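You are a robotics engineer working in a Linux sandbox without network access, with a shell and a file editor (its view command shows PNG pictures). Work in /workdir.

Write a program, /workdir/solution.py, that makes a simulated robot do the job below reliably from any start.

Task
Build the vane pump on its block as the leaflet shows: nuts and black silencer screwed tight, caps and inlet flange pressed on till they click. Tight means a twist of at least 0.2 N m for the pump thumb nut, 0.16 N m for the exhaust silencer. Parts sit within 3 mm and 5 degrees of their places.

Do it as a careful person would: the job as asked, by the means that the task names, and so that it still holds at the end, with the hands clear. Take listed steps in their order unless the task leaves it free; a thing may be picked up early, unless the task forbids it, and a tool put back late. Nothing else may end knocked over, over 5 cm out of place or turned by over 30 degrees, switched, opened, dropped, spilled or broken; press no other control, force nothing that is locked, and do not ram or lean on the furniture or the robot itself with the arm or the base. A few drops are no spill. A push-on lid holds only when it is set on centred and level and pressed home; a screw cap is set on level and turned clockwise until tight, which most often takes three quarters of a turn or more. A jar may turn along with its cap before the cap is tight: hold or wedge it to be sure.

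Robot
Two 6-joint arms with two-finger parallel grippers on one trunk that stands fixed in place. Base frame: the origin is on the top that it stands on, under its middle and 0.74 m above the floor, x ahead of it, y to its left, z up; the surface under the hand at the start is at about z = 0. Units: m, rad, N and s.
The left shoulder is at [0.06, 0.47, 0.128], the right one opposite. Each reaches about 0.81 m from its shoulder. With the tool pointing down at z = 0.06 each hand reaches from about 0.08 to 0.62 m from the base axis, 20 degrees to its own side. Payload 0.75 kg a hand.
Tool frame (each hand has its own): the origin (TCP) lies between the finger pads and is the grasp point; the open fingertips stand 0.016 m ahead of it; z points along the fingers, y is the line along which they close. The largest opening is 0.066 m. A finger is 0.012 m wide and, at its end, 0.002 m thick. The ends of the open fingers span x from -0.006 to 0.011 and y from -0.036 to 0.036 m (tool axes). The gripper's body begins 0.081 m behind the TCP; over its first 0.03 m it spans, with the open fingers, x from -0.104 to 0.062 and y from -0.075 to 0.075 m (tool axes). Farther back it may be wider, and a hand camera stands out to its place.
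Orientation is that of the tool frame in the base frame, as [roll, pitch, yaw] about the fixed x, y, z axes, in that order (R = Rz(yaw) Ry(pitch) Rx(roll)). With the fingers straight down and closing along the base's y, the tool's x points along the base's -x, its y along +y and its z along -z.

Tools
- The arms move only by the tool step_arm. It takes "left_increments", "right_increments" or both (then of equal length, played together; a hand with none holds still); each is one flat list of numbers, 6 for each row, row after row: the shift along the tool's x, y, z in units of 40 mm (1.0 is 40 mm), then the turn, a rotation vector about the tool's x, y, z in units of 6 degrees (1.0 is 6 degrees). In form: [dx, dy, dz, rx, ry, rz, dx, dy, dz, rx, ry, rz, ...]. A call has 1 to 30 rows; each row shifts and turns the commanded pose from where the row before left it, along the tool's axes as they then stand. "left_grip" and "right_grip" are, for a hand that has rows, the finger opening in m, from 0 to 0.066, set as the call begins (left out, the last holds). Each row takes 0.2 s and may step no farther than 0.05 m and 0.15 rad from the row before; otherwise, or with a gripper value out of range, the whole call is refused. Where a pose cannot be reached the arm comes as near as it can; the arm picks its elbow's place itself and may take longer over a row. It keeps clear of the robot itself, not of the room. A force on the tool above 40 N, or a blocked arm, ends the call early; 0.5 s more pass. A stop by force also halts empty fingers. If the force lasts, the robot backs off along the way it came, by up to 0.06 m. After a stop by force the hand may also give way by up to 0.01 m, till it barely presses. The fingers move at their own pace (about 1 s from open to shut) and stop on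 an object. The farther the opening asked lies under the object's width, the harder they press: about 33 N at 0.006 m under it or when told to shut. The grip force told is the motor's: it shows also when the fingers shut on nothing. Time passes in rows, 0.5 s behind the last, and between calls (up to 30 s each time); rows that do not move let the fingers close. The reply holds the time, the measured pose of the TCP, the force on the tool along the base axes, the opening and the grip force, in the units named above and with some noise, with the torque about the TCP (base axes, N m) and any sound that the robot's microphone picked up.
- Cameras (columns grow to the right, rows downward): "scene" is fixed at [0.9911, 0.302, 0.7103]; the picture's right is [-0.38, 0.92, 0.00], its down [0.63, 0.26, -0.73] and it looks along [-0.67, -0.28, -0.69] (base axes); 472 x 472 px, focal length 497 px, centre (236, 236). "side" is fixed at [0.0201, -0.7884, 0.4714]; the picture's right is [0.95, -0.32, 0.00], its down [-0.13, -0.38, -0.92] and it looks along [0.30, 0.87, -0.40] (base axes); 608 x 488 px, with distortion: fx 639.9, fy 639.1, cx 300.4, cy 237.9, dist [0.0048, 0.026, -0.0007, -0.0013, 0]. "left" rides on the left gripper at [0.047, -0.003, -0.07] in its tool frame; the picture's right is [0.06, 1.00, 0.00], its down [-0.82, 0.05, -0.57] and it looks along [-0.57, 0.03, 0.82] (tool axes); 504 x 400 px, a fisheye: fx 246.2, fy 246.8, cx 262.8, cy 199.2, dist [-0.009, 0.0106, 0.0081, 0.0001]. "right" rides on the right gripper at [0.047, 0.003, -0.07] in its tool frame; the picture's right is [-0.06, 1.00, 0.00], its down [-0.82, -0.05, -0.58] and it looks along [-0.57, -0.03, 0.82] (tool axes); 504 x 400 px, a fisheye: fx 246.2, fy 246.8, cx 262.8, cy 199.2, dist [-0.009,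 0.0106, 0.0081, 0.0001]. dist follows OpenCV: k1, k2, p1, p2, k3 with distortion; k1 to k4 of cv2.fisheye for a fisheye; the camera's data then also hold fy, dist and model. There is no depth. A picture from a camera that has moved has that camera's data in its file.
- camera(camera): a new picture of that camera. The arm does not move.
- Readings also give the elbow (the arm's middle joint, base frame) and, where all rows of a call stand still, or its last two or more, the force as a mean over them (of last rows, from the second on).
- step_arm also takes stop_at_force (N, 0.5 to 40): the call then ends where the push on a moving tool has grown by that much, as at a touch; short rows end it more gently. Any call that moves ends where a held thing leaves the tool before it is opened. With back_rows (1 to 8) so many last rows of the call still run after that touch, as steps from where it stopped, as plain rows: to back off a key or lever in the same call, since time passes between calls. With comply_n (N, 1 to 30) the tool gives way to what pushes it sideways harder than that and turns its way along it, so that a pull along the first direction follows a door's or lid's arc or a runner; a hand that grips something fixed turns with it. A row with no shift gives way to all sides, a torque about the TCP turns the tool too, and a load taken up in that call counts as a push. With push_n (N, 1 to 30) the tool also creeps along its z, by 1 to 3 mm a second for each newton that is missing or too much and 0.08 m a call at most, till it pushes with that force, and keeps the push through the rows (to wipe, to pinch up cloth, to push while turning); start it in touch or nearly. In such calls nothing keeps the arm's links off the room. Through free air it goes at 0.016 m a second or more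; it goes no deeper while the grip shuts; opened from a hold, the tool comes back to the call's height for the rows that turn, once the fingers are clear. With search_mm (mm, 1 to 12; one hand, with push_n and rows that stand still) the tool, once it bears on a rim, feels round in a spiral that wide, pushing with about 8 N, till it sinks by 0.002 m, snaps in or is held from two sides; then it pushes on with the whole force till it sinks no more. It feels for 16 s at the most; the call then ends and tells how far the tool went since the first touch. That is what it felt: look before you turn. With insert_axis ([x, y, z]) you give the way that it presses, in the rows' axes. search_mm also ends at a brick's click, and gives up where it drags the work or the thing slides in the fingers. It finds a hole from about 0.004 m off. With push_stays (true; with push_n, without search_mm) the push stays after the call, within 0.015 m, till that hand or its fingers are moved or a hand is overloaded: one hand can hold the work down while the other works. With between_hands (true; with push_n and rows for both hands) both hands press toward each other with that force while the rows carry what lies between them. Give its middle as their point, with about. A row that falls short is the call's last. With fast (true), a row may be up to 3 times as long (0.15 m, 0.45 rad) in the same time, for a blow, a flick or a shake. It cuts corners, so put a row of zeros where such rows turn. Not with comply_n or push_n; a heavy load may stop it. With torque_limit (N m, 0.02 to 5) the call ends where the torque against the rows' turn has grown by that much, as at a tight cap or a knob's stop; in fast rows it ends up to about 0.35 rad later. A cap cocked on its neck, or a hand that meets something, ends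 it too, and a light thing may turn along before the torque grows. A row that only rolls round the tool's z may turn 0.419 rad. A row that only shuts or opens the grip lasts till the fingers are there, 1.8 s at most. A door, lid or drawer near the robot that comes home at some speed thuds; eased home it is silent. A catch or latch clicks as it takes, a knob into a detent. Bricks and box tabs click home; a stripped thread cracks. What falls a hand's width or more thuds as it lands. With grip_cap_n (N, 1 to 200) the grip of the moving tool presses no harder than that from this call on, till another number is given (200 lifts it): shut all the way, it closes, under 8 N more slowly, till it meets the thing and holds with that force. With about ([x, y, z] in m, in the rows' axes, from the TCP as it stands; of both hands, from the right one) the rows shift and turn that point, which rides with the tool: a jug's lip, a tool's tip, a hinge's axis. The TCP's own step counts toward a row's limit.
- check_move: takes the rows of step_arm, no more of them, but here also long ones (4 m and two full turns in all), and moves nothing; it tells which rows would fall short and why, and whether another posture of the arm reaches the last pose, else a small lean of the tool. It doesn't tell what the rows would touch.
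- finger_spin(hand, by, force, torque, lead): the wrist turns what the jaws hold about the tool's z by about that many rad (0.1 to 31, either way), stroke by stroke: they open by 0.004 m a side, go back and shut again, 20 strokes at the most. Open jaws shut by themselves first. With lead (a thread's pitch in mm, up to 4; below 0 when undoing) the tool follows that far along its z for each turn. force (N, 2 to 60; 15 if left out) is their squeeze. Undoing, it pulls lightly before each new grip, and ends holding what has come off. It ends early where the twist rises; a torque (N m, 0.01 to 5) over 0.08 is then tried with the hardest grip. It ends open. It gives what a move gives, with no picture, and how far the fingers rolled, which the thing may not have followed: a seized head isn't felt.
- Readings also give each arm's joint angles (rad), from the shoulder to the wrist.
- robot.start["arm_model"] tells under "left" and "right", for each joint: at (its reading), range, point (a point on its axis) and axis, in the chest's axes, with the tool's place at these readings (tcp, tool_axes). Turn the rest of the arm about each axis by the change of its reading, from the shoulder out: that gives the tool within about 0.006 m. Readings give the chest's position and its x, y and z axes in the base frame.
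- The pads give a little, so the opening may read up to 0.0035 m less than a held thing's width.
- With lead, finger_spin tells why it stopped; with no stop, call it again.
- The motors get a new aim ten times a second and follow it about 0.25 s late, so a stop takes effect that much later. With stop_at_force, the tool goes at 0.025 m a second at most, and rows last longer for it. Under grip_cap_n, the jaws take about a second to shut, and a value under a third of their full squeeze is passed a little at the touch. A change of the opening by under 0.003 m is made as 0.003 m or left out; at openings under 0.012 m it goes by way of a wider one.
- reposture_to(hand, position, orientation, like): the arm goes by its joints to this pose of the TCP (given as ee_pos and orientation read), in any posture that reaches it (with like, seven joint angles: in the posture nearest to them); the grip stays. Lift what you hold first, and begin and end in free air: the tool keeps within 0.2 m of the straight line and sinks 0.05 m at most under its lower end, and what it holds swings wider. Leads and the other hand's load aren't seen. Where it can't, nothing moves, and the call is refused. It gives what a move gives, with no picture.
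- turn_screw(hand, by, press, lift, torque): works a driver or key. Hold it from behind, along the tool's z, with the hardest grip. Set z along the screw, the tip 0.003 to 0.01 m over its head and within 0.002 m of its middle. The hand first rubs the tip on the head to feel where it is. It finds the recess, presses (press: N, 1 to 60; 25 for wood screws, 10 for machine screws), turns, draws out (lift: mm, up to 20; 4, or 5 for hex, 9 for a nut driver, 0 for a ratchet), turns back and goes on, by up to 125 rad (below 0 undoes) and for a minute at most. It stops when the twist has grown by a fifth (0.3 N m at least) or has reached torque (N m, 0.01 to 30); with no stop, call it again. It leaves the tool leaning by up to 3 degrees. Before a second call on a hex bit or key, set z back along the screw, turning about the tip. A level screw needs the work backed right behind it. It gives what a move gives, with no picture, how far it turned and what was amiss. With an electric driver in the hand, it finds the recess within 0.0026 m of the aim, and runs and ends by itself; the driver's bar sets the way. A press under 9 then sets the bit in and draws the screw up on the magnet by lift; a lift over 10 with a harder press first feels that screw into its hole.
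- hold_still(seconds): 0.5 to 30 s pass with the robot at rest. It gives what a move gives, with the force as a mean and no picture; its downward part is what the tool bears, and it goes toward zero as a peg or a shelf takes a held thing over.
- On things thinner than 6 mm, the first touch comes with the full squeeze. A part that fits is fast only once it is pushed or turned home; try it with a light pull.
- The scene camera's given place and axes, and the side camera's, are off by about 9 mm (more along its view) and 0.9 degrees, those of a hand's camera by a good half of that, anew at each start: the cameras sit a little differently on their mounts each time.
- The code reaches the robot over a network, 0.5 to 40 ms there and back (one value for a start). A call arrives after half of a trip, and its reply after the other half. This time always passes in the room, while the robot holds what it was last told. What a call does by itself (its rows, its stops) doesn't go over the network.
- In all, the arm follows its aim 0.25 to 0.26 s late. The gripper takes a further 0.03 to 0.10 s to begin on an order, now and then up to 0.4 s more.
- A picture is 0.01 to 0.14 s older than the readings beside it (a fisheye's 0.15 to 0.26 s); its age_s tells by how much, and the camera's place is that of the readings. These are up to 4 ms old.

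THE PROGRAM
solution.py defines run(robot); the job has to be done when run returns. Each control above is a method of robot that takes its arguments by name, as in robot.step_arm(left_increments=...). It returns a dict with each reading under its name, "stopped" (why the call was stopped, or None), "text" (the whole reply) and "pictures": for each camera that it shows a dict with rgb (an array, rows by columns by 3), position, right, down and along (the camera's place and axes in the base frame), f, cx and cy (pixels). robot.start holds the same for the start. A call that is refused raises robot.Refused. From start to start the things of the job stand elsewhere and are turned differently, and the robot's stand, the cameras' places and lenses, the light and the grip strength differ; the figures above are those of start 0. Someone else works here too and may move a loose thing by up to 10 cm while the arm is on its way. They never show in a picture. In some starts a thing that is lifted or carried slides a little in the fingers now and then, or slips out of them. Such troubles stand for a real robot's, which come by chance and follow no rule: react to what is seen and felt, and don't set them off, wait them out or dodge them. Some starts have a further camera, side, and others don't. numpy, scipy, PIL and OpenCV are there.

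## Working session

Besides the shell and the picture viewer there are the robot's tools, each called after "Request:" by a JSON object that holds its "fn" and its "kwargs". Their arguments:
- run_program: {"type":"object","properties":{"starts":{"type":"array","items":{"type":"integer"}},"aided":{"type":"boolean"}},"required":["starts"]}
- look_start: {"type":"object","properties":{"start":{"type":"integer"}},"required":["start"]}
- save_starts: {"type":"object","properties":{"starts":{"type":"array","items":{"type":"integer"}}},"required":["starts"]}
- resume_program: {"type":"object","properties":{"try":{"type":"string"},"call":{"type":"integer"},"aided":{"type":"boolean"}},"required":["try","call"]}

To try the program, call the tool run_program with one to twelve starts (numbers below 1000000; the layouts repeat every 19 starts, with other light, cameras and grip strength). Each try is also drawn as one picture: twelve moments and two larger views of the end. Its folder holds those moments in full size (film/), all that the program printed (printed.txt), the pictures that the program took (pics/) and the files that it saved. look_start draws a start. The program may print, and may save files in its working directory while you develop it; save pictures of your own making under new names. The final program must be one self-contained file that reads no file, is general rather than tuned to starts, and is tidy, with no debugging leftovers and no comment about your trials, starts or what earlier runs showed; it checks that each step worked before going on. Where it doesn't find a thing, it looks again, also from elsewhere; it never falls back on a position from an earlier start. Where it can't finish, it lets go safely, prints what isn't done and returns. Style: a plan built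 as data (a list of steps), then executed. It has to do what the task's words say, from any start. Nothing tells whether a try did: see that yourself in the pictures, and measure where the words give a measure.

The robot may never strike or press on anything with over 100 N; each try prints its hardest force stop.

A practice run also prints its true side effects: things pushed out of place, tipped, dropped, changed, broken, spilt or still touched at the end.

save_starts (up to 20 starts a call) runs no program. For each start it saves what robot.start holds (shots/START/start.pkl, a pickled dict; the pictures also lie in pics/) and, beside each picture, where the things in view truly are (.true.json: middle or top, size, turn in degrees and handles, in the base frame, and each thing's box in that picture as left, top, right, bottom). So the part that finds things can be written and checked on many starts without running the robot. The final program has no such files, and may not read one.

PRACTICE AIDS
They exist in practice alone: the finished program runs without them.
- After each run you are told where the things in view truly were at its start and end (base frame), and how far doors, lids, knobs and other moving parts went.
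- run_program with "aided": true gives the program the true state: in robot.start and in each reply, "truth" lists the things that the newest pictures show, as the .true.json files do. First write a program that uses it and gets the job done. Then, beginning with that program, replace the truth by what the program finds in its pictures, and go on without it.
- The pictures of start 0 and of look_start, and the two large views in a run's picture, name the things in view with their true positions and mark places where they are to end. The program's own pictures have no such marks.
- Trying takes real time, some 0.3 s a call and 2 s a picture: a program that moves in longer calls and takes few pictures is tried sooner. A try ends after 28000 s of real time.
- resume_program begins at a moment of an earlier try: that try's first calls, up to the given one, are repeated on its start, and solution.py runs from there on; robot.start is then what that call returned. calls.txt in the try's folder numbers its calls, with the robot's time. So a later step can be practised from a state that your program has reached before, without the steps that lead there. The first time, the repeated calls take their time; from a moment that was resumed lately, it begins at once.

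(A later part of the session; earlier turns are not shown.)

```bash
cd /workdir; cat src/c_parts.py src/d_arm.py src/e_find.py
```

```text
# ---------------------------------------------------------------- the pump (sizes in mm)

PAD_X, PAD_TOP, STUD_TOP, SHAFT_TOP = 29.2, 34.0, 113.3, 119.3
STUD_Y, SHAFT_Y, BORE_Y = 42.0, 6.0, 9.5
PORT_X, PORT_Y, PORT_FOOT = -43.0, 51.1, 32.6
RACK_X, RACK_TOP = -120.9, 10.6

BLOCK = [
    Prism(rounded(70.5, 100.7, step=2.5), 0, 5.9, "t"),
    Prism(rounded(65, 73.75, 4, step=2.5), 5.9, 26.2, "t"),
    Prism(rounded(63.6, 72.8, 4, step=2.5), 5.9, 6.9, "b"),
    Prism(rounded(28.75, 54.9, [20.6, 20.6, 7.2, 7.2], (PAD_X, 0), step=2), 26.2, PAD_TOP, "t"),
    Prism(rounded(14.15, 70, 0, (RACK_X, 0), step=2.5), 0, RACK_TOP, "t"),
    Prism(flatted(6, 4, (PAD_X, SHAFT_Y)), PAD_TOP, 116.5, "bs"),
    Prism(flatted(4.0, 2.7, (PAD_X, SHAFT_Y)), 116.5, SHAFT_TOP, "t"),
    *[prism for y in (STUD_Y, -STUD_Y) for prism in (
        Prism(circle(2.9, (PAD_X, y)), PAD_TOP, 103.5, "s"),
        Prism(circle(2.15, (PAD_X, y)), 103.5, STUD_TOP, "ts"))],
    *[prism for y, radius, top in ((PORT_Y, 6.0, 42.8), (0, 3.5, 42.8), (-PORT_Y, 3.7, 38.6)) for prism in (
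        Prism(circle(12, (PORT_X, y)), 26.2, PORT_FOOT, "t"),
        Prism(circle(radius, (PORT_X, y)), PORT_FOOT, top))]]


def plate_shape(height, bore, bore_y):
    holes = [circle(3.85, (0, STUD_Y)), circle(3.85, (0, -STUD_Y)), circle(bore, (0, bore_y))]
    return [Prism(rounded(28, 54, [20.4, 20.4, 6.4, 6.4]), 0, height), *[Prism(hole, 0, height, "th") for hole in holes]]


def rotor_shape(height):
    slots = [rounded(8, 2.38, 0, (x, 0), step=1) for x in (15.65, -15.65)]
    holes = [flatted(6.45, 4.35), *[slot[np.abs(slot[:, 0]) < 18.1 * MM] for slot in slots]]
    return [Prism(circle(18.5), 0, height), *[Prism(hole, 0, height, "th") for hole in holes]]


def vane_shape(height):
    return [Prism(rounded(6.5, 2, step=1), 0, height)]


def cap_shape(radius, height):
    return [Prism(circle(radius), 0, height - 1.5), Prism(circle(radius - 1.5), height - 1.5, height, "t")]


class Kind:
    """A kind of part. Its frame lies in the middle of its foot; `period` is the turn after
    which it looks the same (0 if round), `width` what the fingers close on."""

    def __init__(self, name, shape, width, period):
        self.name, self.shape, self.width, self.period = name, shape, width * MM, period
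        self.height = max(prism.z1 for prism in shape)
        self.radius = max(prism.support.max() for prism in shape if prism.solid)


TALL_ROTOR = Kind("tall rotor", rotor_shape(30), 37, np.pi)
SHORT_ROTOR = Kind("short rotor", rotor_shape(20), 37, np.pi)
TALL_STATOR = Kind("tall stator", plate_shape(30, 22.3, BORE_Y), 56, 2 * np.pi)
SHORT_STATOR = Kind("short stator", plate_shape(20, 22.3, BORE_Y), 56, 2 * np.pi)
DIVIDING_PLATE = Kind("dividing plate", plate_shape(10, 7, SHAFT_Y), 56, 2 * np.pi)
END_PLATE = Kind("end plate", plate_shape(12, 7, SHAFT_Y), 56, 2 * np.pi)
BROWN_VANE = Kind("brown vane", vane_shape(29), 4, np.pi)
BLACK_VANE = Kind("black vane", vane_shape(19), 4, np.pi)
NUT = Kind("pump thumb nut", [Prism(circle(13), 8, 18), Prism(circle(8), 0, 8, "bs"),
                              Prism(circle(3.5), 0, 18, "th")], 26, 0)
SILENCER = Kind("exhaust silencer", [Prism(circle(16), 8.5, 37.5), Prism(circle(10.7), 0, 8.5, "bs"),
                                     Prism(circle(12.3), 37.5, 40, "t")], 32, 0)
SHAFT_CAP = Kind("shaft cap", cap_shape(11, 17), 22, 0)
BALLAST_CAP = Kind("ballast cap", cap_shape(10, 18), 20, 0)
FLANGE = Kind("inlet flange", [Prism(circle(15), 27, 30), Prism(circle(10.5), 0, 27, "bs"),
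                               Prism(circle(7.5), 0, 30, "th")], 30, 0)


# ---------------------------------------------------------------- the hand (tool frame, mm)

DOWN = turn_y(np.pi)
FULL_GAP = 0.066
MOUNTS = {"left": pose((0.047, -0.003, -0.0692), (-0.4900, -0.4622, 1.4605)),
          "right": pose((0.0475, 0.003, -0.0705), (-0.4688, -0.4988, 1.5755))}


def box(x, y, z):
    return np.array([(a, b, c) for a in x for b in y for c in z], float)


FINGER_EDGES = [((7.2, 0, 16), (-0.6, 0, 16), 8), ((-2.2, 0.2, 14), (-23.3, 6.1, -44), 48),
                ((8.6, 2.8, 14), (13.8, 14.3, -12), 24), ((13.8, 14.3, -12), (17.35, 22.3, -30), 24)]
FINGER_CORNERS = [
    np.r_[box((-1.6, 8.2), (0, 2), (16,)), box((-11.6, 13.8), (2.8, 14.3), (-12,)),
          box((-20.5, 19), (5.3, 25), (-37,)), box((-26.5, 19), (7, 27), (-52,)), box((-24, 19), (7.5, 27), (-60,))],
    np.r_[box((19,), (6, 25), (-38,)), box((26.5,), (6, 25.5), (-46.5,)), box((28,), (7, 26.5), (-53,)),
          box((-18, 24), (7.5, 27), (-59,)), box((-18, 20), (8, 27), (-80,))]]
BODY_CORNERS = [box((-30, 25), (-75, 75), (-115, -78)), box((-106, -30), (-28, 28), (-135, -81)),
                box((20, 62), (-12, 12), (-86, -61)), box((-35, 35), (-35, 35), (-225, -115))]
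FINGER_HULLS = [(side, hull(corners * [MM, side * MM, MM])) for corners in FINGER_CORNERS for side in (1, -1)]
BODY_HULLS = [hull(corners * MM) for corners in BODY_CORNERS]


def finger_edges(gap):
    apart = np.array([0, gap / MM / 2, 0])
    return [Wire((a + apart) * (1, side, 1), (b + apart) * (1, side, 1), count)
            for a, b, count in FINGER_EDGES for side in (1, -1)]


def finger_bodies(gap):
    return [moved(planes, shift(y=side * gap / 2)) for side, planes in FINGER_HULLS]


def hand_corners(gap):
    fingers = np.concatenate(FINGER_CORNERS) * MM + [0, gap / 2, 0]
    return np.r_[fingers, fingers * [1, -1, 1], np.concatenate(BODY_CORNERS) * MM]


# ---------------------------------------------------------------- the arms

SHOULDER = np.array([0.06, 0.47, 0.128])
UPPER_ARM, ELBOW_OFFSET, FOREARM, HAND = 0.3, 0.05955, 0.3, 0.1998
LOWEST = np.array([-2.2, -1.7, 0.45, -2.0, 0.25, -3.0])
HIGHEST = np.array([2.9, 1.15, 2.95, 2.0, 2.15, 3.0])


def about_z(angle):
    c, s = np.cos(angle), np.sin(angle)
    return np.array([[c, -s, 0], [s, c, 0], [0, 0, 1]])


def about_y(angle):
    c, s = np.cos(angle), np.sin(angle)
    return np.array([[c, 0, s], [0, 1, 0], [-s, 0, c]])


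def adjoint(T):
    """The matrix that takes twists in the frame T to the frame that T is given in."""
    x, y, z = T[:3, 3]
    out = np.zeros((6, 6))
    out[:3, :3] = out[3:, 3:] = T[:3, :3]
    out[:3, 3:] = np.array([[0, -z, y], [z, 0, -x], [-y, x, 0]]) @ T[:3, :3]
    return out


class Chain:
    """The six joints of one arm, as drawn."""

    def __init__(self, side):
        self.sign = -1 if side == "left" else 1
        self.shoulder = SHOULDER * [1, -self.sign, 1]

    def links(self, q):
        """The tool's pose, and a point on each joint's axis with that axis."""
        s = self.sign
        waist = about_z(s * q[0])
        upper = waist @ about_y(q[1])
        fore = upper @ about_y(q[2])
        rolled = fore @ about_z(s * q[3])
        T = np.eye(4)
        T[:3, :3] = rolled @ about_y(q[4]) @ about_z(s * q[5])
        elbow = self.shoulder + upper @ [ELBOW_OFFSET, 0, UPPER_ARM]
        wrist = elbow + fore[:, 2] * FOREARM
        T[:3, 3] = wrist + T[:3, 2] * HAND
        points = np.array([self.shoulder, self.shoulder, elbow, wrist, wrist, wrist])
        return T, points, np.array([(0, 0, s), waist[:, 1], waist[:, 1], s * fore[:, 2], rolled[:, 1], s * T[:3, 2]])

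    def tool(self, q):
        return self.links(q)[0]

    def screws(self, q):
        """The twist of each joint about the base's origin, as columns."""
        _, points, axes = self.links(q)
        return np.c_[np.cross(points, axes), axes].T

    def joints(self, T):
        """The joint angles for a pose of the tool (stretched out if it lies too far)."""
        wrist = T[:3, 3] - T[:3, 2] * HAND - self.shoulder
        azimuth, radius = np.arctan2(wrist[1], wrist[0]), np.hypot(wrist[0], wrist[1])
        upper, slant = np.hypot(ELBOW_OFFSET, UPPER_ARM), np.arctan2(ELBOW_OFFSET, UPPER_ARM)
        bend = np.arccos(np.clip((wrist @ wrist - upper ** 2 - FOREARM ** 2) / (2 * upper * FOREARM), -1, 1))
        lean = np.arctan2(radius, wrist[2]) - np.arctan2(FOREARM * np.sin(bend), upper + FOREARM * np.cos(bend))
        M = (about_z(azimuth) @ about_y(lean + bend)).T @ T[:3, :3]
        return np.array([self.sign * azimuth, lean - slant, bend + slant, self.sign * np.arctan2(M[1, 2], M[0, 2]),
                         np.arccos(np.clip(M[2, 2], -1, 1)), self.sign * np.arctan2(M[2, 1], -M[2, 0])])

    @staticmethod
    def levers(q):
        """How far the wrist stands out from the shoulder and from the elbow."""
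        fore = FOREARM * np.sin(q[1] + q[2])
        return np.array([UPPER_ARM * np.sin(q[1]) + ELBOW_OFFSET * np.cos(q[1]) + fore, fore])


class Arm:
    """One arm. Joint angles are those that the motors read; poses are true ones, by way of
    `errors`: six joint offsets, two link flexes, the base's twist and the fingers' twist."""
    ERROR_SPREAD = np.r_[[0.015] * 3, [0.05] * 3, [0.015] * 2, [0.002] * 3, [0.004] * 3, [0.0003] * 3, [0.003] * 3]
    PLAY = np.array([0.0007, 0.0008, 0.001, 0.0015, 0.0015, 0.002])

    def __init__(self, robot, side):
        self.robot, self.side, self.chain = robot, side, Chain(side)
        self.errors = np.zeros(20)
        self.mount = MOUNTS[side]
        self.read(robot.start)
        self.aim = self.q
        self.drive = np.zeros(6)
        self.sag = np.zeros(6)

    def read(self, reply):
        T = np.eye(4)
        T[:3, :3] = Rotation.from_euler("xyz", reply[self.side + "_orientation"]).as_matrix()
        T[:3, 3] = reply[self.side + "_ee_pos"]
        self.q = self.chain.joints(T)
        self.gap, self.squeeze = reply[self.side + "_finger_gap"], reply[self.side + "_finger_force"]
        self.force = np.array(reply[self.side + "_ft_force"])
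        self.reply = reply
        return reply

    # Between readings and true poses

    def offsets(self, q):
        return self.errors[:6] + np.r_[0, self.errors[6:8] * self.chain.levers(q), 0, 0, 0]

    def frames(self):
        return pose(self.errors[8:11], self.errors[11:14]), pose(self.errors[14:17], self.errors[17:20])

    def tool(self, q=None):
        q = self.q if q is None else q
        base, fingers = self.frames()
        return base @ self.chain.tool(q + self.offsets(q)) @ fingers

    def joints(self, T):
        base, fingers = self.frames()
        true = self.chain.joints(inv(base) @ T @ inv(fingers))
        return true - self.offsets(true - self.offsets(true))

    def reaches(self, T):
        q = self.joints(T)
        return (q > LOWEST).all() and (q < HIGHEST).all()

    def error_rates(self, q):
        """How each of the errors moves the hand, as twists about the base's origin."""
        screws = self.chain.screws(q + self.offsets(q))
        return np.c_[screws, screws[:, 1:3] * self.chain.levers(q), np.eye(6), adjoint(self.tool(q))]

    # Moving against the joints' friction

    def friction(self, q):
        return np.array([3.0, 6 + 32 * self.chain.levers(q)[0], 9.5, 3.5, 4.5, 3.5]) * 0.001

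    def command(self, q, drive):
        """The aim that holds the joints at q, each one about to slip the way of its drive (-1 to 1)."""
        weight = np.array([0, 63 * self.chain.levers(q)[0] - 6, 7, -1, 0.5, 0]) * 0.001
        return q - weight - self.sag + drive * self.friction(q)

    def rows(self, aims, stride):
        rows, q, T = [], self.aim, self.chain.tool(self.aim)
        for aim in aims:
            step = twist(inv(T) @ self.chain.tool(aim))
            count = int(max(norm(step[:3]) / stride, norm(step[3:]) / 0.13, np.abs(aim - q).max() / 0.13)) + 1
            for share in np.arange(1, count + 1) / count:
                between = q + (aim - q) * share
                T, before = self.chain.tool(between), T
                rows.append((twist(inv(before) @ T) / np.r_[[0.04] * 3, [6 * DEG] * 3], between))
            q = aim
        return rows

    def send(self, aims, grip=None, stride=0.042, **options):
        """Step through these aims. Tells whether the arm went all the way."""
        rows = self.rows(aims, stride)
        if grip is not None:
            options[self.side + "_grip"] = float(np.clip(grip, 0, FULL_GAP))
        for first in range(0, len(rows), 30):
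            batch = rows[first:first + 30]
            options[self.side + "_increments"] = [float(x) for row, _ in batch for x in row]
            if self.read(self.robot.step_arm(**options))["stopped"]:
                self.aim, self.drive = self.q, np.zeros(6)
                return False
            self.aim = batch[-1][1]
        return True

    def follow(self, path, relax=True, **options):
        """Move along these joint angles, taking up the friction before each joint turns back."""
        aims, q, drive = [], self.q, self.drive
        for goal in path:
            turned = np.clip(drive + (goal - q) / 0.002, -1, 1)
            if np.abs(turned - drive).max() > 0.5:
                aims.append(self.command(q, turned))
            aims.append(self.command(goal, turned))
            went, q, drive = goal - q, goal, turned
        if relax:
            aims += [aims[-1]] * 3 + [self.command(q, 0)]
        start = self.q
        if not self.send(aims, **options):
            return False
        self.drive = np.zeros(6) if relax else drive
        self.sag += 0.3 * np.clip(self.q - q, -0.01, 0.01) * (np.abs(q - start) > 0.01)
        return True

    def line(self, T, step=0.012):
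        """Joint angles along the straight way from the tool's pose to T."""
        start = self.tool()
        way = twist(inv(start) @ T)
        count = int(max(norm(way[:3]) / step, norm(way[3:]) / 0.1)) + 1
        return [self.joints(start @ pose(way[:3] * share, way[3:] * share)) for share in np.arange(1, count + 1) / count]

    def move(self, T, step=0.012, **options):
        return self.follow(self.line(T, step), **options)

    def grip(self, gap, **options):
        self.send([self.aim] * 3, grip=gap, **options)

    def restart(self):
        """Give the arm a known aim again, in free air."""
        self.aim, self.drive = self.command(self.q, 0), np.zeros(6)
        T = self.chain.tool(self.aim)
        self.read(self.robot.reposture_to(hand=self.side, position=T[:3, 3].tolist(),
                                          orientation=Rotation.from_matrix(T[:3, :3]).as_euler("xyz").tolist()))

    def picture(self):
        return self.robot.camera(camera=self.side)["pictures"][self.side]

    def view(self, picture):
        tool = self.tool()
        view = View(picture, tool @ self.mount)
        view.screens = [moved(body, tool) for body in finger_bodies(self.gap)]
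        return view

    def find_mount(self, pictures):
        """Where the camera sits on the hand, from the fingers' edges in pictures with this opening."""
        views, shape = [View(p, MOUNTS[self.side]) for p in pictures], finger_edges(self.gap)
        spread = [0.005] * 3 + [0.006] * 3
        starts = [np.eye(4)] + [pose(sign * 0.006 * axis) for axis in np.eye(3) for sign in (1, -1)]
        fit = max((fit_shape(views, shape, np.eye(4), spread, (20, 12, 6, 3, 2), start) for start in starts),
                  key=lambda fit: fit.support)
        self.mount = inv(fit.T) @ MOUNTS[self.side]
        return fit.score


class Calibration:
    """The block's place and the arms' errors, solved from pictures of the block."""

    def __init__(self, arms, block):
        self.arms, self.block = arms, block
        self.sightings = []

    def add(self, arm, view, fit):
        self.sightings.append((arm, arm.q, inv(view.T) @ fit.T, fit.covariance))

    def solve(self, rounds=4):
        prior = np.r_[Arm.ERROR_SPREAD, Arm.ERROR_SPREAD, 0.1, 0.1, 0.5] ** -2.0
        floor = np.diag(np.r_[[0.2 * MM] * 3, [0.08 * DEG] * 3] ** 2)
        for done in range(rounds):
            information = np.diag(prior)
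            pull = -prior * np.r_[self.arms[0].errors, self.arms[1].errors, 0, 0, 0]
            to_block = adjoint(inv(self.block))
            for arm, q, seen, covariance in self.sightings:
                miss = twist(inv(self.block) @ arm.tool(q) @ arm.mount @ seen)
                own = to_block @ arm.error_rates(q)
                weight = np.linalg.inv(2 * covariance + floor + (own[:, :6] * Arm.PLAY ** 2) @ own[:, :6].T)
                weight /= 1 + miss @ weight @ miss / 12
                rates = np.zeros((6, 43))
                rates[:, 20 * self.arms.index(arm):][:, :20] = own
                rates[[0, 1, 5], [40, 41, 42]] = -1
                information += rates.T @ weight @ rates
                pull -= rates.T @ weight @ miss
            self.covariance = np.linalg.inv(information)
            step = self.covariance @ pull
            for index, arm in enumerate(self.arms):
                arm.errors = arm.errors + step[20 * index:][:20]
            self.block = self.block @ shift(*step[40:42]) @ turn_z(step[42])

    def doubt(self, arm):
        """The covariance of the block's pose as this arm's camera should see it now."""
        own = adjoint(inv(self.block)) @ arm.error_rates(arm.q)
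        rates = np.zeros((6, 43))
        rates[:, 20 * self.arms.index(arm):][:, :20] = own
        rates[[0, 1, 5], [40, 41, 42]] = -1
        return (2 * rates @ self.covariance @ rates.T + 2 * (own[:, :6] * Arm.PLAY ** 2) @ own[:, :6].T
                + np.diag(np.r_[[0.5 * MM] * 3, [0.1 * DEG] * 3] ** 2))


# ---------------------------------------------------------------- finding things on the table

class Plan:
    """A view drawn to scale onto level planes, in a square round a centre, for matching outlines."""
    LEVEL = 0.006

    def __init__(self, view, centre, size, cell):
        self.view, self.cell, self.spectra = view, cell, {}
        self.count = fft.next_fast_len(int(size / cell))
        steps = (np.arange(self.count) - self.count // 2) * cell
        self.grid = np.stack(np.meshgrid(centre[0] + steps, centre[1] + steps, indexing="ij"), -1)

    def spectrum(self, level):
        """The transform of the edges on one level: their clearness, turned by twice their angle."""
        if level not in self.spectra:
            points = np.dstack([self.grid, np.full(self.grid.shape[:2], level * self.LEVEL)])
            coarse = points[::4, ::4].reshape(-1, 3)
            seen = self.view.sees(coarse) & (norm(coarse - self.view.T[:3, 3]) < SIGHT)
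            seen = cv2.resize(seen.reshape(len(points[::4]), -1).astype(np.float32), points.shape[:2]) > 0.9
            image = np.log(np.maximum(self.view.sample(self.view.project(points)), 0) + 30)
            slope = (cv2.Sobel(image, -1, 0, 1) + 1j * cv2.Sobel(image, -1, 1, 0)) / 8
            field = (slope ** 2).mean(-1) / ((np.abs(slope) ** 2).mean(-1) + Edges.FAINT ** 2) * seen
            self.spectra[level] = fft.fft2(gaussian_filter(field, 0.7).astype(np.complex64))
        return self.spectra[level]

    def matches(self, shape, rest, period, keep):
        """The best poses of a shape that rests like this and may be turned any way."""
        points, tangents, _, _, seen = visible_edges(shape, apply(inv(rest), (0, 0, 5.0)))
        points, tangents = apply(rest, points[seen]), tangents[seen] @ rest[:3, :3].T
        places, ways = points[:, 0] + 1j * points[:, 1], -(tangents[:, 0] + 1j * tangents[:, 1]) ** 2
        levels = np.round(points[:, 2] / self.LEVEL).astype(int)
        main = [level for level in set(levels) if np.abs(ways[levels == level]).sum() > 0.08 * np.abs(ways).sum()]
        turns = int(period * np.abs(places).max() / (2.2 * self.cell)) + 1
        yaws, scores = np.arange(turns) * period / turns, []
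        for yaw in yaws:
            total = 0
            for level in main:
                at = places[levels == level] * np.exp(1j * yaw) / self.cell
                stencil = np.zeros((self.count, self.count), np.complex64)
                np.add.at(stencil, (np.round(at.real).astype(int), np.round(at.imag).astype(int)),
                          ways[levels == level] * np.exp(2j * yaw))
                total = total + self.spectrum(level) * fft.fft2(stencil).conj()
            scores.append(fft.ifft2(total).real / np.abs(ways).sum())
        best, turn = np.max(scores, 0), np.argmax(scores, 0)
        peaks = np.argwhere((best == maximum_filter(best, 9)) & (best > 0.15))
        peaks = sorted(map(tuple, peaks), key=lambda at: -best[at])[:keep]
        return [(best[at], shift(*self.grid[at]) @ turn_z(yaws[turn[at]]) @ rest) for at in peaks]


def table_spread(T, along, up, tilt, turn):
    """The covariance, in a thing's own axes, of such doubts about its place on the table."""
    to_own = adjoint(inv(T) @ shift(*T[:2, 3]))
    return to_own @ np.diag(np.array([along, along, up, tilt, tilt, turn]) ** 2) @ to_own.T


def best_fit(view, shape, guess, covariance, tries, reaches=(12, 6, 3, 2)):
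    """The best of several fits that begin round about the guess."""
    starts = np.random.default_rng(0).multivariate_normal(np.zeros(6), covariance, tries) * 0.6
    starts[0] = 0
    return max((fit_shape([view], shape, guess, covariance, reaches, guess @ pose(w[:3], w[3:])) for w in starts),
               key=lambda fit: fit.support)


SIGHT = 0.6
```

```bash
cd /workdir; cat dev/dbg.py dev/x0.py dev/x2.py dev/x4.py dev/x6.py dev/x7.py dev/sv.py dev/sv1.py dev/build.py dev/off.py dev/lay.py
```

```text
import pickle,time,os
np.set_printoptions(precision=2,suppress=True,linewidth=170)
SC=np.array([1000,1000,1000,57.3,57.3,57.3])
COUNT=[0]
def overlay(view,items,scale=2):
    im=cv2.resize(view.rgb[:,:,::-1],None,fx=scale,fy=scale,interpolation=cv2.INTER_CUBIC)
    for k,(shape,T) in enumerate(items):
        pts,tg,piece,w,seen=visible_edges(shape,apply(inv(T),view.T[:3,3]))
        P=apply(T,pts[seen]); P=P[view.sees(P)]
        for u in (view.project(P)+0.5)*scale-0.5: cv2.circle(im,(int(u[0]*16),int(u[1]*16)),8,[(0,0,255),(0,255,0),(255,0,255),(255,255,0)][k%4],-1,cv2.LINE_AA,4)
    return im
def note(tag,view,items=()):
    COUNT[0]+=1; os.makedirs('o',exist_ok=True)
    cv2.imwrite(f'o/{COUNT[0]:03d}_{tag.replace(" ","_")}.jpg',overlay(view,items),[1,88])
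    pickle.dump((view.rgb,view.T,view.screens,[T for _,T in items]),open(f'o/{COUNT[0]:03d}.pkl','wb'))
    return COUNT[0]
class Counting:
    def __init__(s,robot): s.r=robot; s.n=0; s.start=robot.start; s.Refused=robot.Refused
    def __getattr__(s,name):
        if name.startswith('__'): raise AttributeError(name)
        f=getattr(s.r,name)
        def call(*a,**k):
            s.n+=1; return f(*a,**k)
        return call
class Keep(pickle.Pickler):
    def persistent_id(s,o):
        if isinstance(o,Counting): return ('robot',)
        if isinstance(o,type) and globals().get(o.__name__) is o: return ('global',o.__name__)
        if isinstance(o,Kind):
            for k,v in globals().items():
                if v is o: return ('global',k)
def checkpoint(state,robot):
    os.makedirs('ck',exist_ok=True); Keep(open(f'ck/{robot.n}.pkl','wb')).dump(state); print('CHECKPOINT',robot.n)
def restore(robot,run,n):
    import glob
    class Load(pickle.Unpickler):
        def persistent_load(s,p): return robot if p[0]=='robot' else globals()[p[1]]
    robot.n=n
    return Load(open(glob.glob(f'/workdir/runs/{run}*/ck/{n}.pkl')[0],'rb')).load()


def lean(yaw,pitch=0,roll=0):
    return turn_z(yaw*DEG)@turn_y(-pitch*DEG)@turn_x(roll*DEG)@DOWN
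def looking(arm,target,R,dist):
    T=R.copy(); T[:3,3]=np.array(target)-R[:3,:3]@(arm.mount[:3,3]+dist*np.array([-0.3,0,0.954])); return T
def fly(arm,T,**kw):
    q=arm.joints(T); n=int(np.abs(q-arm.q).max()/0.1)+1
    assert arm.reaches(T),q
    return arm.follow([arm.q+(q-arm.q)*k/n for k in range(1,n+1)],**kw)
def truth(robot,cam='scene'):
    return robot.camera(camera=cam)['truth']
def tell(robot,name,cam='scene'):
    for t in truth(robot,cam):
        if name in t['name']: print('   TRUTH',t)
class Cell:
    def __init__(s,robot,rack):
        s.robot=robot
        s.arms=[Arm(robot,side) for side in ('left','right')]; s.L,s.R=s.arms
        s.cal=Calibration(s.arms,shift(rack[0]-RACK_X*MM,rack[1])); s.cal.solve(1); s.stack=[]
    def setup(s,arm):
        arm.restart()
        print('mount',arm.find_mount([s.robot.start['pictures'][arm.side]]),twist(inv(MOUNTS[arm.side])@arm.mount)*SC)
        sg=-arm.chain.sign; c=apply(s.cal.block,[0,0,0.03]); first=True
        for yaw,pitch,dist in [(-45,10,0.23),(0,0,0.23),(45,10,0.23),(45,-10,0.23),(0,30,0.26),(-45,35,0.26),(-90,20,0.24),(-90,0,0.22),(-135,10,0.23),(-170,-10,0.25)]:
            T=looking(arm,c,lean(sg*yaw,pitch),dist)
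            if not arm.reaches(T) or T[2,3]<0.16: print('skip',yaw,pitch); continue
            fly(arm,T); v=arm.view(arm.picture()); B=s.cal.block; cov=s.cal.doubt(arm)
            rng=np.random.default_rng(0); fs=[]
            for k in range(20 if first else 4):
                w=rng.multivariate_normal(np.zeros(6),np.diag([.01]*3+[.03]*3)**2 if first else cov)*0.6*(k>0)
                fs.append(fit_shape([v],BLOCK,B,cov,(12,6,3,2),start=B@pose(w[:3],w[3:])))
            f=max(fs,key=lambda f:f.support); first=False
            print('cal',yaw,pitch,round(f.score,2),twist(inv(B)@f.T)*SC,'pos err',twist(inv(T)@arm.tool())*SC,note('cal',v,[(BLOCK,f.T)]))
            if f.score>0.45: s.cal.add(arm,v,f); s.cal.solve()
        print(arm.errors[:6]*57.3,arm.errors[6:]*1000,twist(s.cal.block)*SC)
    def locate(s,arm,v,tag='block'):
        B=s.cal.block
        for k,T in s.stack: v.screens+=bodies(k.shape,B@T)
        f=fit_shape([v],BLOCK,B,s.cal.doubt(arm),(5,3,2,2))
        print('  block',round(f.score,2),round(f.support),twist(inv(B@shift(0.03,0,0.11))@f.T@shift(0.03,0,0.11))*SC,note(tag,v,[(BLOCK,f.T)]))
        return f
    def find(s,arm,kind,T0,spread=(.006,.006,.003,.01,.01,.05),n=10):
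        v=arm.view(arm.picture()); rng=np.random.default_rng(0); fs=[]
        for k in range(n):
            w=rng.normal(size=6)*spread*0.7*(k>0)
            fs.append(fit_shape([v],kind.shape,T0,spread,(12,6,3,2),start=T0@pose(w[:3],w[3:])))
        f=max(fs,key=lambda f:f.support)
        print('  find',kind.name,round(f.score,2),twist(inv(T0)@f.T)*SC,note('find',v,[(kind.shape,f.T)]))
        return f.T
    def inhand(s,arm,kind,G,pic=None):
        v=arm.view(pic or arm.picture()); tool=arm.tool()
        f=fit_shape([v],kind.shape,tool@G,(.002,.002,.002,.04,.04,.04),(10,6,3,2,2))
        print('  inhand',round(f.score,2),twist(inv(tool@G)@f.T)*SC,note('inhand',v,[(kind.shape,f.T)]))
        return inv(tool)@f.T
def settle(arm,T,tol=0.0004,tries=6,about=np.eye(4)):
    for k in range(tries):
        arm.move(T); e=twist(inv(T@about)@arm.tool()@about)
        print('    settle',e*SC)
        if norm(e[:2])<tol and abs(e[2])<2*tol: break
def grasp_pose(part,height,yaw,pitch=0):
    "tool pose with the fingertips' middle at this height on the part's axis"
    return part@shift(z=height)@lean(yaw,pitch)@shift(-0.0033,0,-0.016)
def level(T): return shift(*T[:3,3])@turn_z(yaw_of(T))
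def up(T,z): T=T.copy(); T[2,3]=z; return T
def pick(C,arm,kind,P,height,yaw,pitch=0,gap=None,zs=0.19):
    gap=gap or min(kind.width+0.016,0.066)
    fly(arm,up(grasp_pose(P,height,yaw,pitch),zs),grip=0.066)
    arm.move(grasp_pose(P,kind.height+0.05,yaw,pitch),step=0.03)
    P=level(C.find(arm,kind,P))
    arm.move(grasp_pose(P,kind.height+0.012,yaw,pitch),grip=gap)
    P=level(C.find(arm,kind,P,n=2,spread=(.002,.002,.002,.01,.01,.02)))
    settle(arm,grasp_pose(P,height,yaw,pitch),tol=0.001,tries=3)
    G=inv(arm.tool())@P
    arm.grip(0.0); arm.grip(0.0); print('gap',arm.gap,arm.squeeze)
    T=arm.tool(); arm.move(shift(z=0.03)@T); print('  lift err',twist(inv(shift(z=0.03)@T)@arm.tool())*SC,'sag',arm.sag*1000)
    G=C.inhand(arm,kind,G)
    arm.move(up(T,zs),step=0.03); print('  lift err',twist(inv(up(T,zs))@arm.tool())*SC,'sag',arm.sag*1000)
    return C.inhand(arm,kind,G)
def sight(C,arm,kind,G):
    pic=arm.picture(); G=C.inhand(arm,kind,G,pic); v=arm.view(pic); v.screens+=bodies(kind.shape,arm.tool()@G)
    f=C.locate(arm,v)
    return G,f.T
def put(C,arm,kind,G,place,entry):
    "place: in block frame"
    B=C.cal.block
    at=lambda z:B@up(place,z)
    fly(arm,at(entry+0.012)@inv(G))
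    G,B=sight(C,arm,kind,G)
    settle(arm,at(entry+0.003)@inv(G),tol=0.0007,tries=4,about=G)
    G,B=sight(C,arm,kind,G)
    print('  hover',twist(inv(place)@inv(B)@arm.tool()@G)*SC)
    z=entry+0.003
    while z>place[2,3]:
        z=max(z-(0.004 if z>entry-0.015 else 0.012),place[2,3]-0.001)
        arm.move(at(z)@inv(G),relax=False,step=0.004)
        e=twist(inv(at(z))@arm.tool()@G); print('  z',round(z*1000),e*SC,arm.force)
        if e[2]>0.006: print('STUCK'); break
    G,B=sight(C,arm,kind,G); print('  end',twist(inv(place)@inv(B)@arm.tool()@G)*SC)
    arm.send([arm.command(arm.q,0)]); arm.grip(min(kind.width+0.01,0.066)); arm.sag*=0
    tell(C.robot,kind.name,arm.side)
    arm.move(up(arm.tool(),0.17))
    C.stack.append((kind,place))
def where(robot,name,k=0):
    seen=[]
    for cam in ('scene','side','left','right'):
        try: seen=[t for t in truth(robot,cam) if t['name']==name]
        except robot.Refused: continue
        if len(seen)>k: break
    t=seen[k]; return shift(t['centre'][0],t['centre'][1])@turn_z((t['yaw']+90)*DEG)
def orbit(C,L,tag,c,views):
    for yaw,pitch,dist in views:
        T=looking(L,apply(C.cal.block,c),lean(yaw,pitch),dist)
        if not L.reaches(T) or apply(T,hand_corners(0.066))[:,2].min()<0.132: print('skip',yaw,pitch); continue
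        fly(L,T,grip=0.066); v=L.view(L.picture()); C.locate(L,v,tag)
VIEWS=[(-90,-10,0.165),(-90,20,0.2),(-45,0,0.175),(-45,30,0.22),(0,0,0.175),(0,25,0.21),(-135,10,0.18),(-170,-10,0.18),(45,0,0.18)]
def fetch(C,arm,kind,height,yaw,pitch=0,k=0):
    for _ in range(2):
        P=where(C.robot,kind.name,k)
        if kind.period==np.pi and abs(wrap(yaw_of(P)))>np.pi/2: P=P@turn_z(np.pi)
        fly(arm,up(grasp_pose(P,height,yaw,pitch),0.19),grip=0.066)
    return pick(C,arm,kind,P,height,yaw,pitch)
def pick_vane(C,arm,kind,y,pitch=0,off=0.0015,depth=0.008):
    P=C.cal.block@shift(RACK_X*MM,y*MM,0.004)
    g=lambda h: grasp_pose(P@shift(x=off),h,0,pitch)
    fly(arm,g(0.16),grip=0.03)
    arm.move(g(kind.height+0.04),step=0.03)
    v=arm.view(arm.picture()); P=C.locate(arm,v).T@shift(RACK_X*MM,y*MM,0.004)
    P=C.find(arm,kind,P,n=2,spread=(.001,.001,.001,.02,.02,.02))
    arm.move(g(kind.height+0.006),grip=0.016)
    P=C.find(arm,kind,P,n=2,spread=(.001,.001,.001,.02,.02,.02))
    settle(arm,g(kind.height-depth),tol=0.0007,tries=3)
    G=inv(arm.tool())@P
    arm.grip(0.0); arm.grip(0.0); print('gap',arm.gap,arm.squeeze)
    T=arm.tool(); arm.move(shift(z=0.03)@T,step=0.004)
    G=C.inhand(arm,kind,G)
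    arm.move(up(T,0.17),step=0.03)
    G=C.inhand(arm,kind,G); print('G',twist(inv(lean(0,pitch)@shift(0,0,0))@G*0+G)*SC)
    return G
def run(robot):
    robot=Counting(robot); C=restore(robot,'012',118); L,R=C.arms
    G=pick_vane(C,L,BROWN_VANE,54)
    place=shift((PAD_X+14.7)*MM,SHAFT_Y*MM,0.034)
    B=C.cal.block
    fly(L,B@up(place,0.125)@inv(G))
    checkpoint((C,G),robot)
    for dx,dy in [(0,0),(1.5,0),(0,1.5),(-1.5,-1.5),(2,-2)]:
        at=lambda z:B@shift(dx*MM,dy*MM)@up(place,z)
        L.move(at(0.07)@inv(G))
        G,B=sight(C,L,BROWN_VANE,G)
        settle(L,at(0.067)@inv(G),tol=0.0007,tries=3,about=G)
        print('TRY',dx,dy,twist(inv(place)@inv(B)@L.tool()@G)*SC)
        t0=L.reply['time_s']
        r=L.read(robot.step_arm(left_increments=[0.]*12,push_n=6,search_mm=4))
        print(r['time_s']-t0,r['text'])
        print('  after',twist(inv(place)@inv(B)@L.tool()@G)*SC)
        G,B=sight(C,L,BROWN_VANE,G)
        print('  seen',twist(inv(place)@inv(B)@L.tool()@G)*SC)
        L.aim=L.q; L.drive*=0
        L.move(shift(z=0.04)@L.tool(),step=0.004)
        print('  up',twist(inv(place)@inv(B)@L.tool()@G)*SC)
        L.restart(); L.sag*=0
def run(robot):
    robot=Counting(robot); C,G=restore(robot,'013',132); L,R=C.arms
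    place=shift((PAD_X+14.6)*MM,SHAFT_Y*MM,0.034)
    B=C.cal.block
    L.move(B@up(place,0.07)@inv(G))
    def look():
        v=L.view(L.picture()); f=C.locate(L,v); P=f.T@shift(PAD_X*MM,SHAFT_Y*MM,0.034)
        v.screens=v.screens[:4]+bodies(BLOCK[5:7],f.T); C.stack,keep=[],C.stack
        S=[Prism(p.outline,30,30,'th') for p in TALL_ROTOR.shape]
        r=fit_shape([v],S,P,(.0005,.0005,.0001,.001,.001,.05),(4,2,2)); C.stack=keep
        print('  rotor',round(r.score,2),twist(inv(P)@r.T)*SC,note('rotor',v,[(S,r.T)]))
        return f.T
    B=look(); rng=np.random.default_rng(1)
    for k in range(40):
        dx,dy=rng.uniform(-1.6,1.6,2)*(k>4)
        at=lambda z:B@shift(dx*MM,dy*MM)@up(place,z)@inv(G)
        err=lambda:twist(inv(up(place,0.064))@inv(B)@L.tool()@G)*SC
        L.move(at(0.069),step=0.004); e0=err()
        L.move(at(0.062),step=0.002,relax=False); e1=err()
        L.move(at(0.056),step=0.002,relax=False); e2=err()
        print('PECK',k,np.r_[dx,dy],e0[:3],e1[:3],e2,L.force,'IN' if e2[2]<-3 else '')
        L.sag*=0
        L.move(at(0.072),step=0.004)
        if k%8==7: B=look()
SURVEY=[(0.30,0.42,0.28,0,0),(0.36,0.42,0.28,10,30),(0.30,0.17,0.28,0,28),(0.28,0.17,0.27,0,0),(0.28,0.14,0.27,-45,0),(0.24,0.17,0.28,-90,25),(0.24,0.22,0.27,-90,0),(0.25,0.24,0.28,-170,10),(0.3,0.42,0.28,-90,0)]
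def run(robot):
    arms=[Arm(robot,s) for s in ('left','right')]; log=[]
    for a in arms:
        a.restart(); sg=-a.chain.sign; fly(a,shift(0.3,0.45*sg,0.3)@lean(0))
    for a in arms:
        sg=-a.chain.sign
        for x,y,z,yaw,p in SURVEY:
            fly(a,shift(x,y*sg,z)@lean(yaw*sg,p)); pic=a.picture(); log.append((a.side,a.q,a.gap,pic))
        fly(a,shift(0.3,0.45*sg,0.3)@lean(0))
    pickle.dump((robot.start,log),open('survey.pkl','wb'))
exec(open('/workdir/dev/off.py').read())
from lay import layout,rack
class Mock:
    def __init__(s,start): s.start=start
def survey(S):
    start,log=pickle.load(open(glob.glob(f'/workdir/runs/*_start{S}/survey.pkl')[0],'rb'))
    return Mock(start),log
exec(open('/workdir/dev/sv.py').read())
import time
for S in map(int,sys.argv[1:]):
    r,log=survey(S); arms={s:Arm(r,s) for s in ('left','right')}
    rx,ry=rack(S%19); Bt=shift(rx-RACK_X*MM,ry)
    t=time.time()
    print(S,[round(a.find_mount([l[3] for l in log if l[0]==s][:9:4]),2) for s,a in arms.items()],round(time.time()-t,1),Bt[:2,3])
    for i,(s,q,gap,pic) in enumerate(log):
        if i%9 not in (3,4,5,6,7): continue
        a=arms[s]; a.q=q; a.gap=gap; v=a.view(pic); t=time.time()
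        m=Plan(v,(0.3,0),0.9,0.004).matches(BLOCK[:5],np.eye(4),2*np.pi,3); t1=time.time()
        fs=[best_fit(v,BLOCK,T,table_spread(T,.008,.012,.05,.05),4) for sc,T in m]
        print('  ',i,[(round(sc,2),tuple(np.round(twist(inv(Bt)@T)*SC)[[0,1,5]].astype(int).tolist()),round(f.score,2),round(f.support)) for (sc,T),f in zip(m,fs)],round(t1-t,1),round(time.time()-t1,1))
import sys,glob,re
files=sys.argv[1].split(',')
out=''
for f in files:
    f=f if '/' in f else glob.glob(f'/workdir/src/{f}_*.py')[0]
    out+=open(f).read()
if len(sys.argv)>2:
    out=''.join(l for l in out.splitlines(True) if not l.rstrip().endswith('#DEV'))
open('/workdir/solution.py','w').write(out)
compile(out,'solution.py','exec')
print(len(out.splitlines()),'lines')
import glob
for f in sorted(glob.glob('/workdir/src/[a-e]_*.py'))+['/workdir/dev/tools.py']: exec(open(f).read())
SC=np.array([1000,1000,1000,57.3,57.3,57.3])
INTR=dict(f=246.2,fy=246.8,cx=262.8,cy=199.2,dist=[-0.009,0.0106,0.0081,0.0001])
def load(run,tag):
    out=[]
    for f in sorted(glob.glob(f'/workdir/runs/{run}*/o/*_{tag}.jpg')):
        rgb,T,screens,Ts=pickle.load(open(f.rsplit('/',1)[0]+'/'+f.rsplit('/',1)[1][:3]+'.pkl','rb'))
        v=View({**INTR,'rgb':rgb},T); v.screens=screens; v.name=f; out.append((v,Ts))
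    return out
import json,glob,numpy as np
def layout(s):
    T={}
    for f in sorted(glob.glob(f'/workdir/shots/{s}/pics/*.true.json')):
        for t in json.load(open(f))['things']:
            T[(t['name'],tuple(t['centre']))]=t
    return list(T.values())
def rack(s):
    V=[t for t in layout(s) if 'vane' in t['name']]
    x=V[0]['centre'][0]
    for y in np.arange(-0.15,0.16,0.05):
        if all(min(abs(t['centre'][1]-y-d) for d in ((0.054,0.018) if 'brown' in t['name'] else (-0.054,-0.018)))<0.003 for t in V): return x,round(y,3)
if __name__=='__main__':
  for s in range(19):
    L=layout(s)
    try: x,y=rack(s)
    except Exception as e: print(s,'no rack',len(L)); continue
    d=lambda px,py:min(np.hypot(px-0.06,py-0.47),np.hypot(px-0.06,py+0.47))
    p=x+0.15
    print(s,(x,y),len(L),'nuts %.3f %.3f shaft %.3f far vane %.3f'%(d(p,y+0.042),d(p,y-0.042),d(p,y+0.006),d(p+0.015,y+0.006)),'ports %.3f %.3f %.3f'%tuple(d(p-0.072,y+k*0.051) for k in (1,0,-1)),
      'far:',[(t['name'],round(d(*t['centre'][:2]),3)) for t in L if d(*t['centre'][:2])>0.56 and 'vane' not in t['name']], set(t['name'] for t in L if t['name'].split()[-1] not in 'rotor stator plate vane nut cap flange silencer'.split()))
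```

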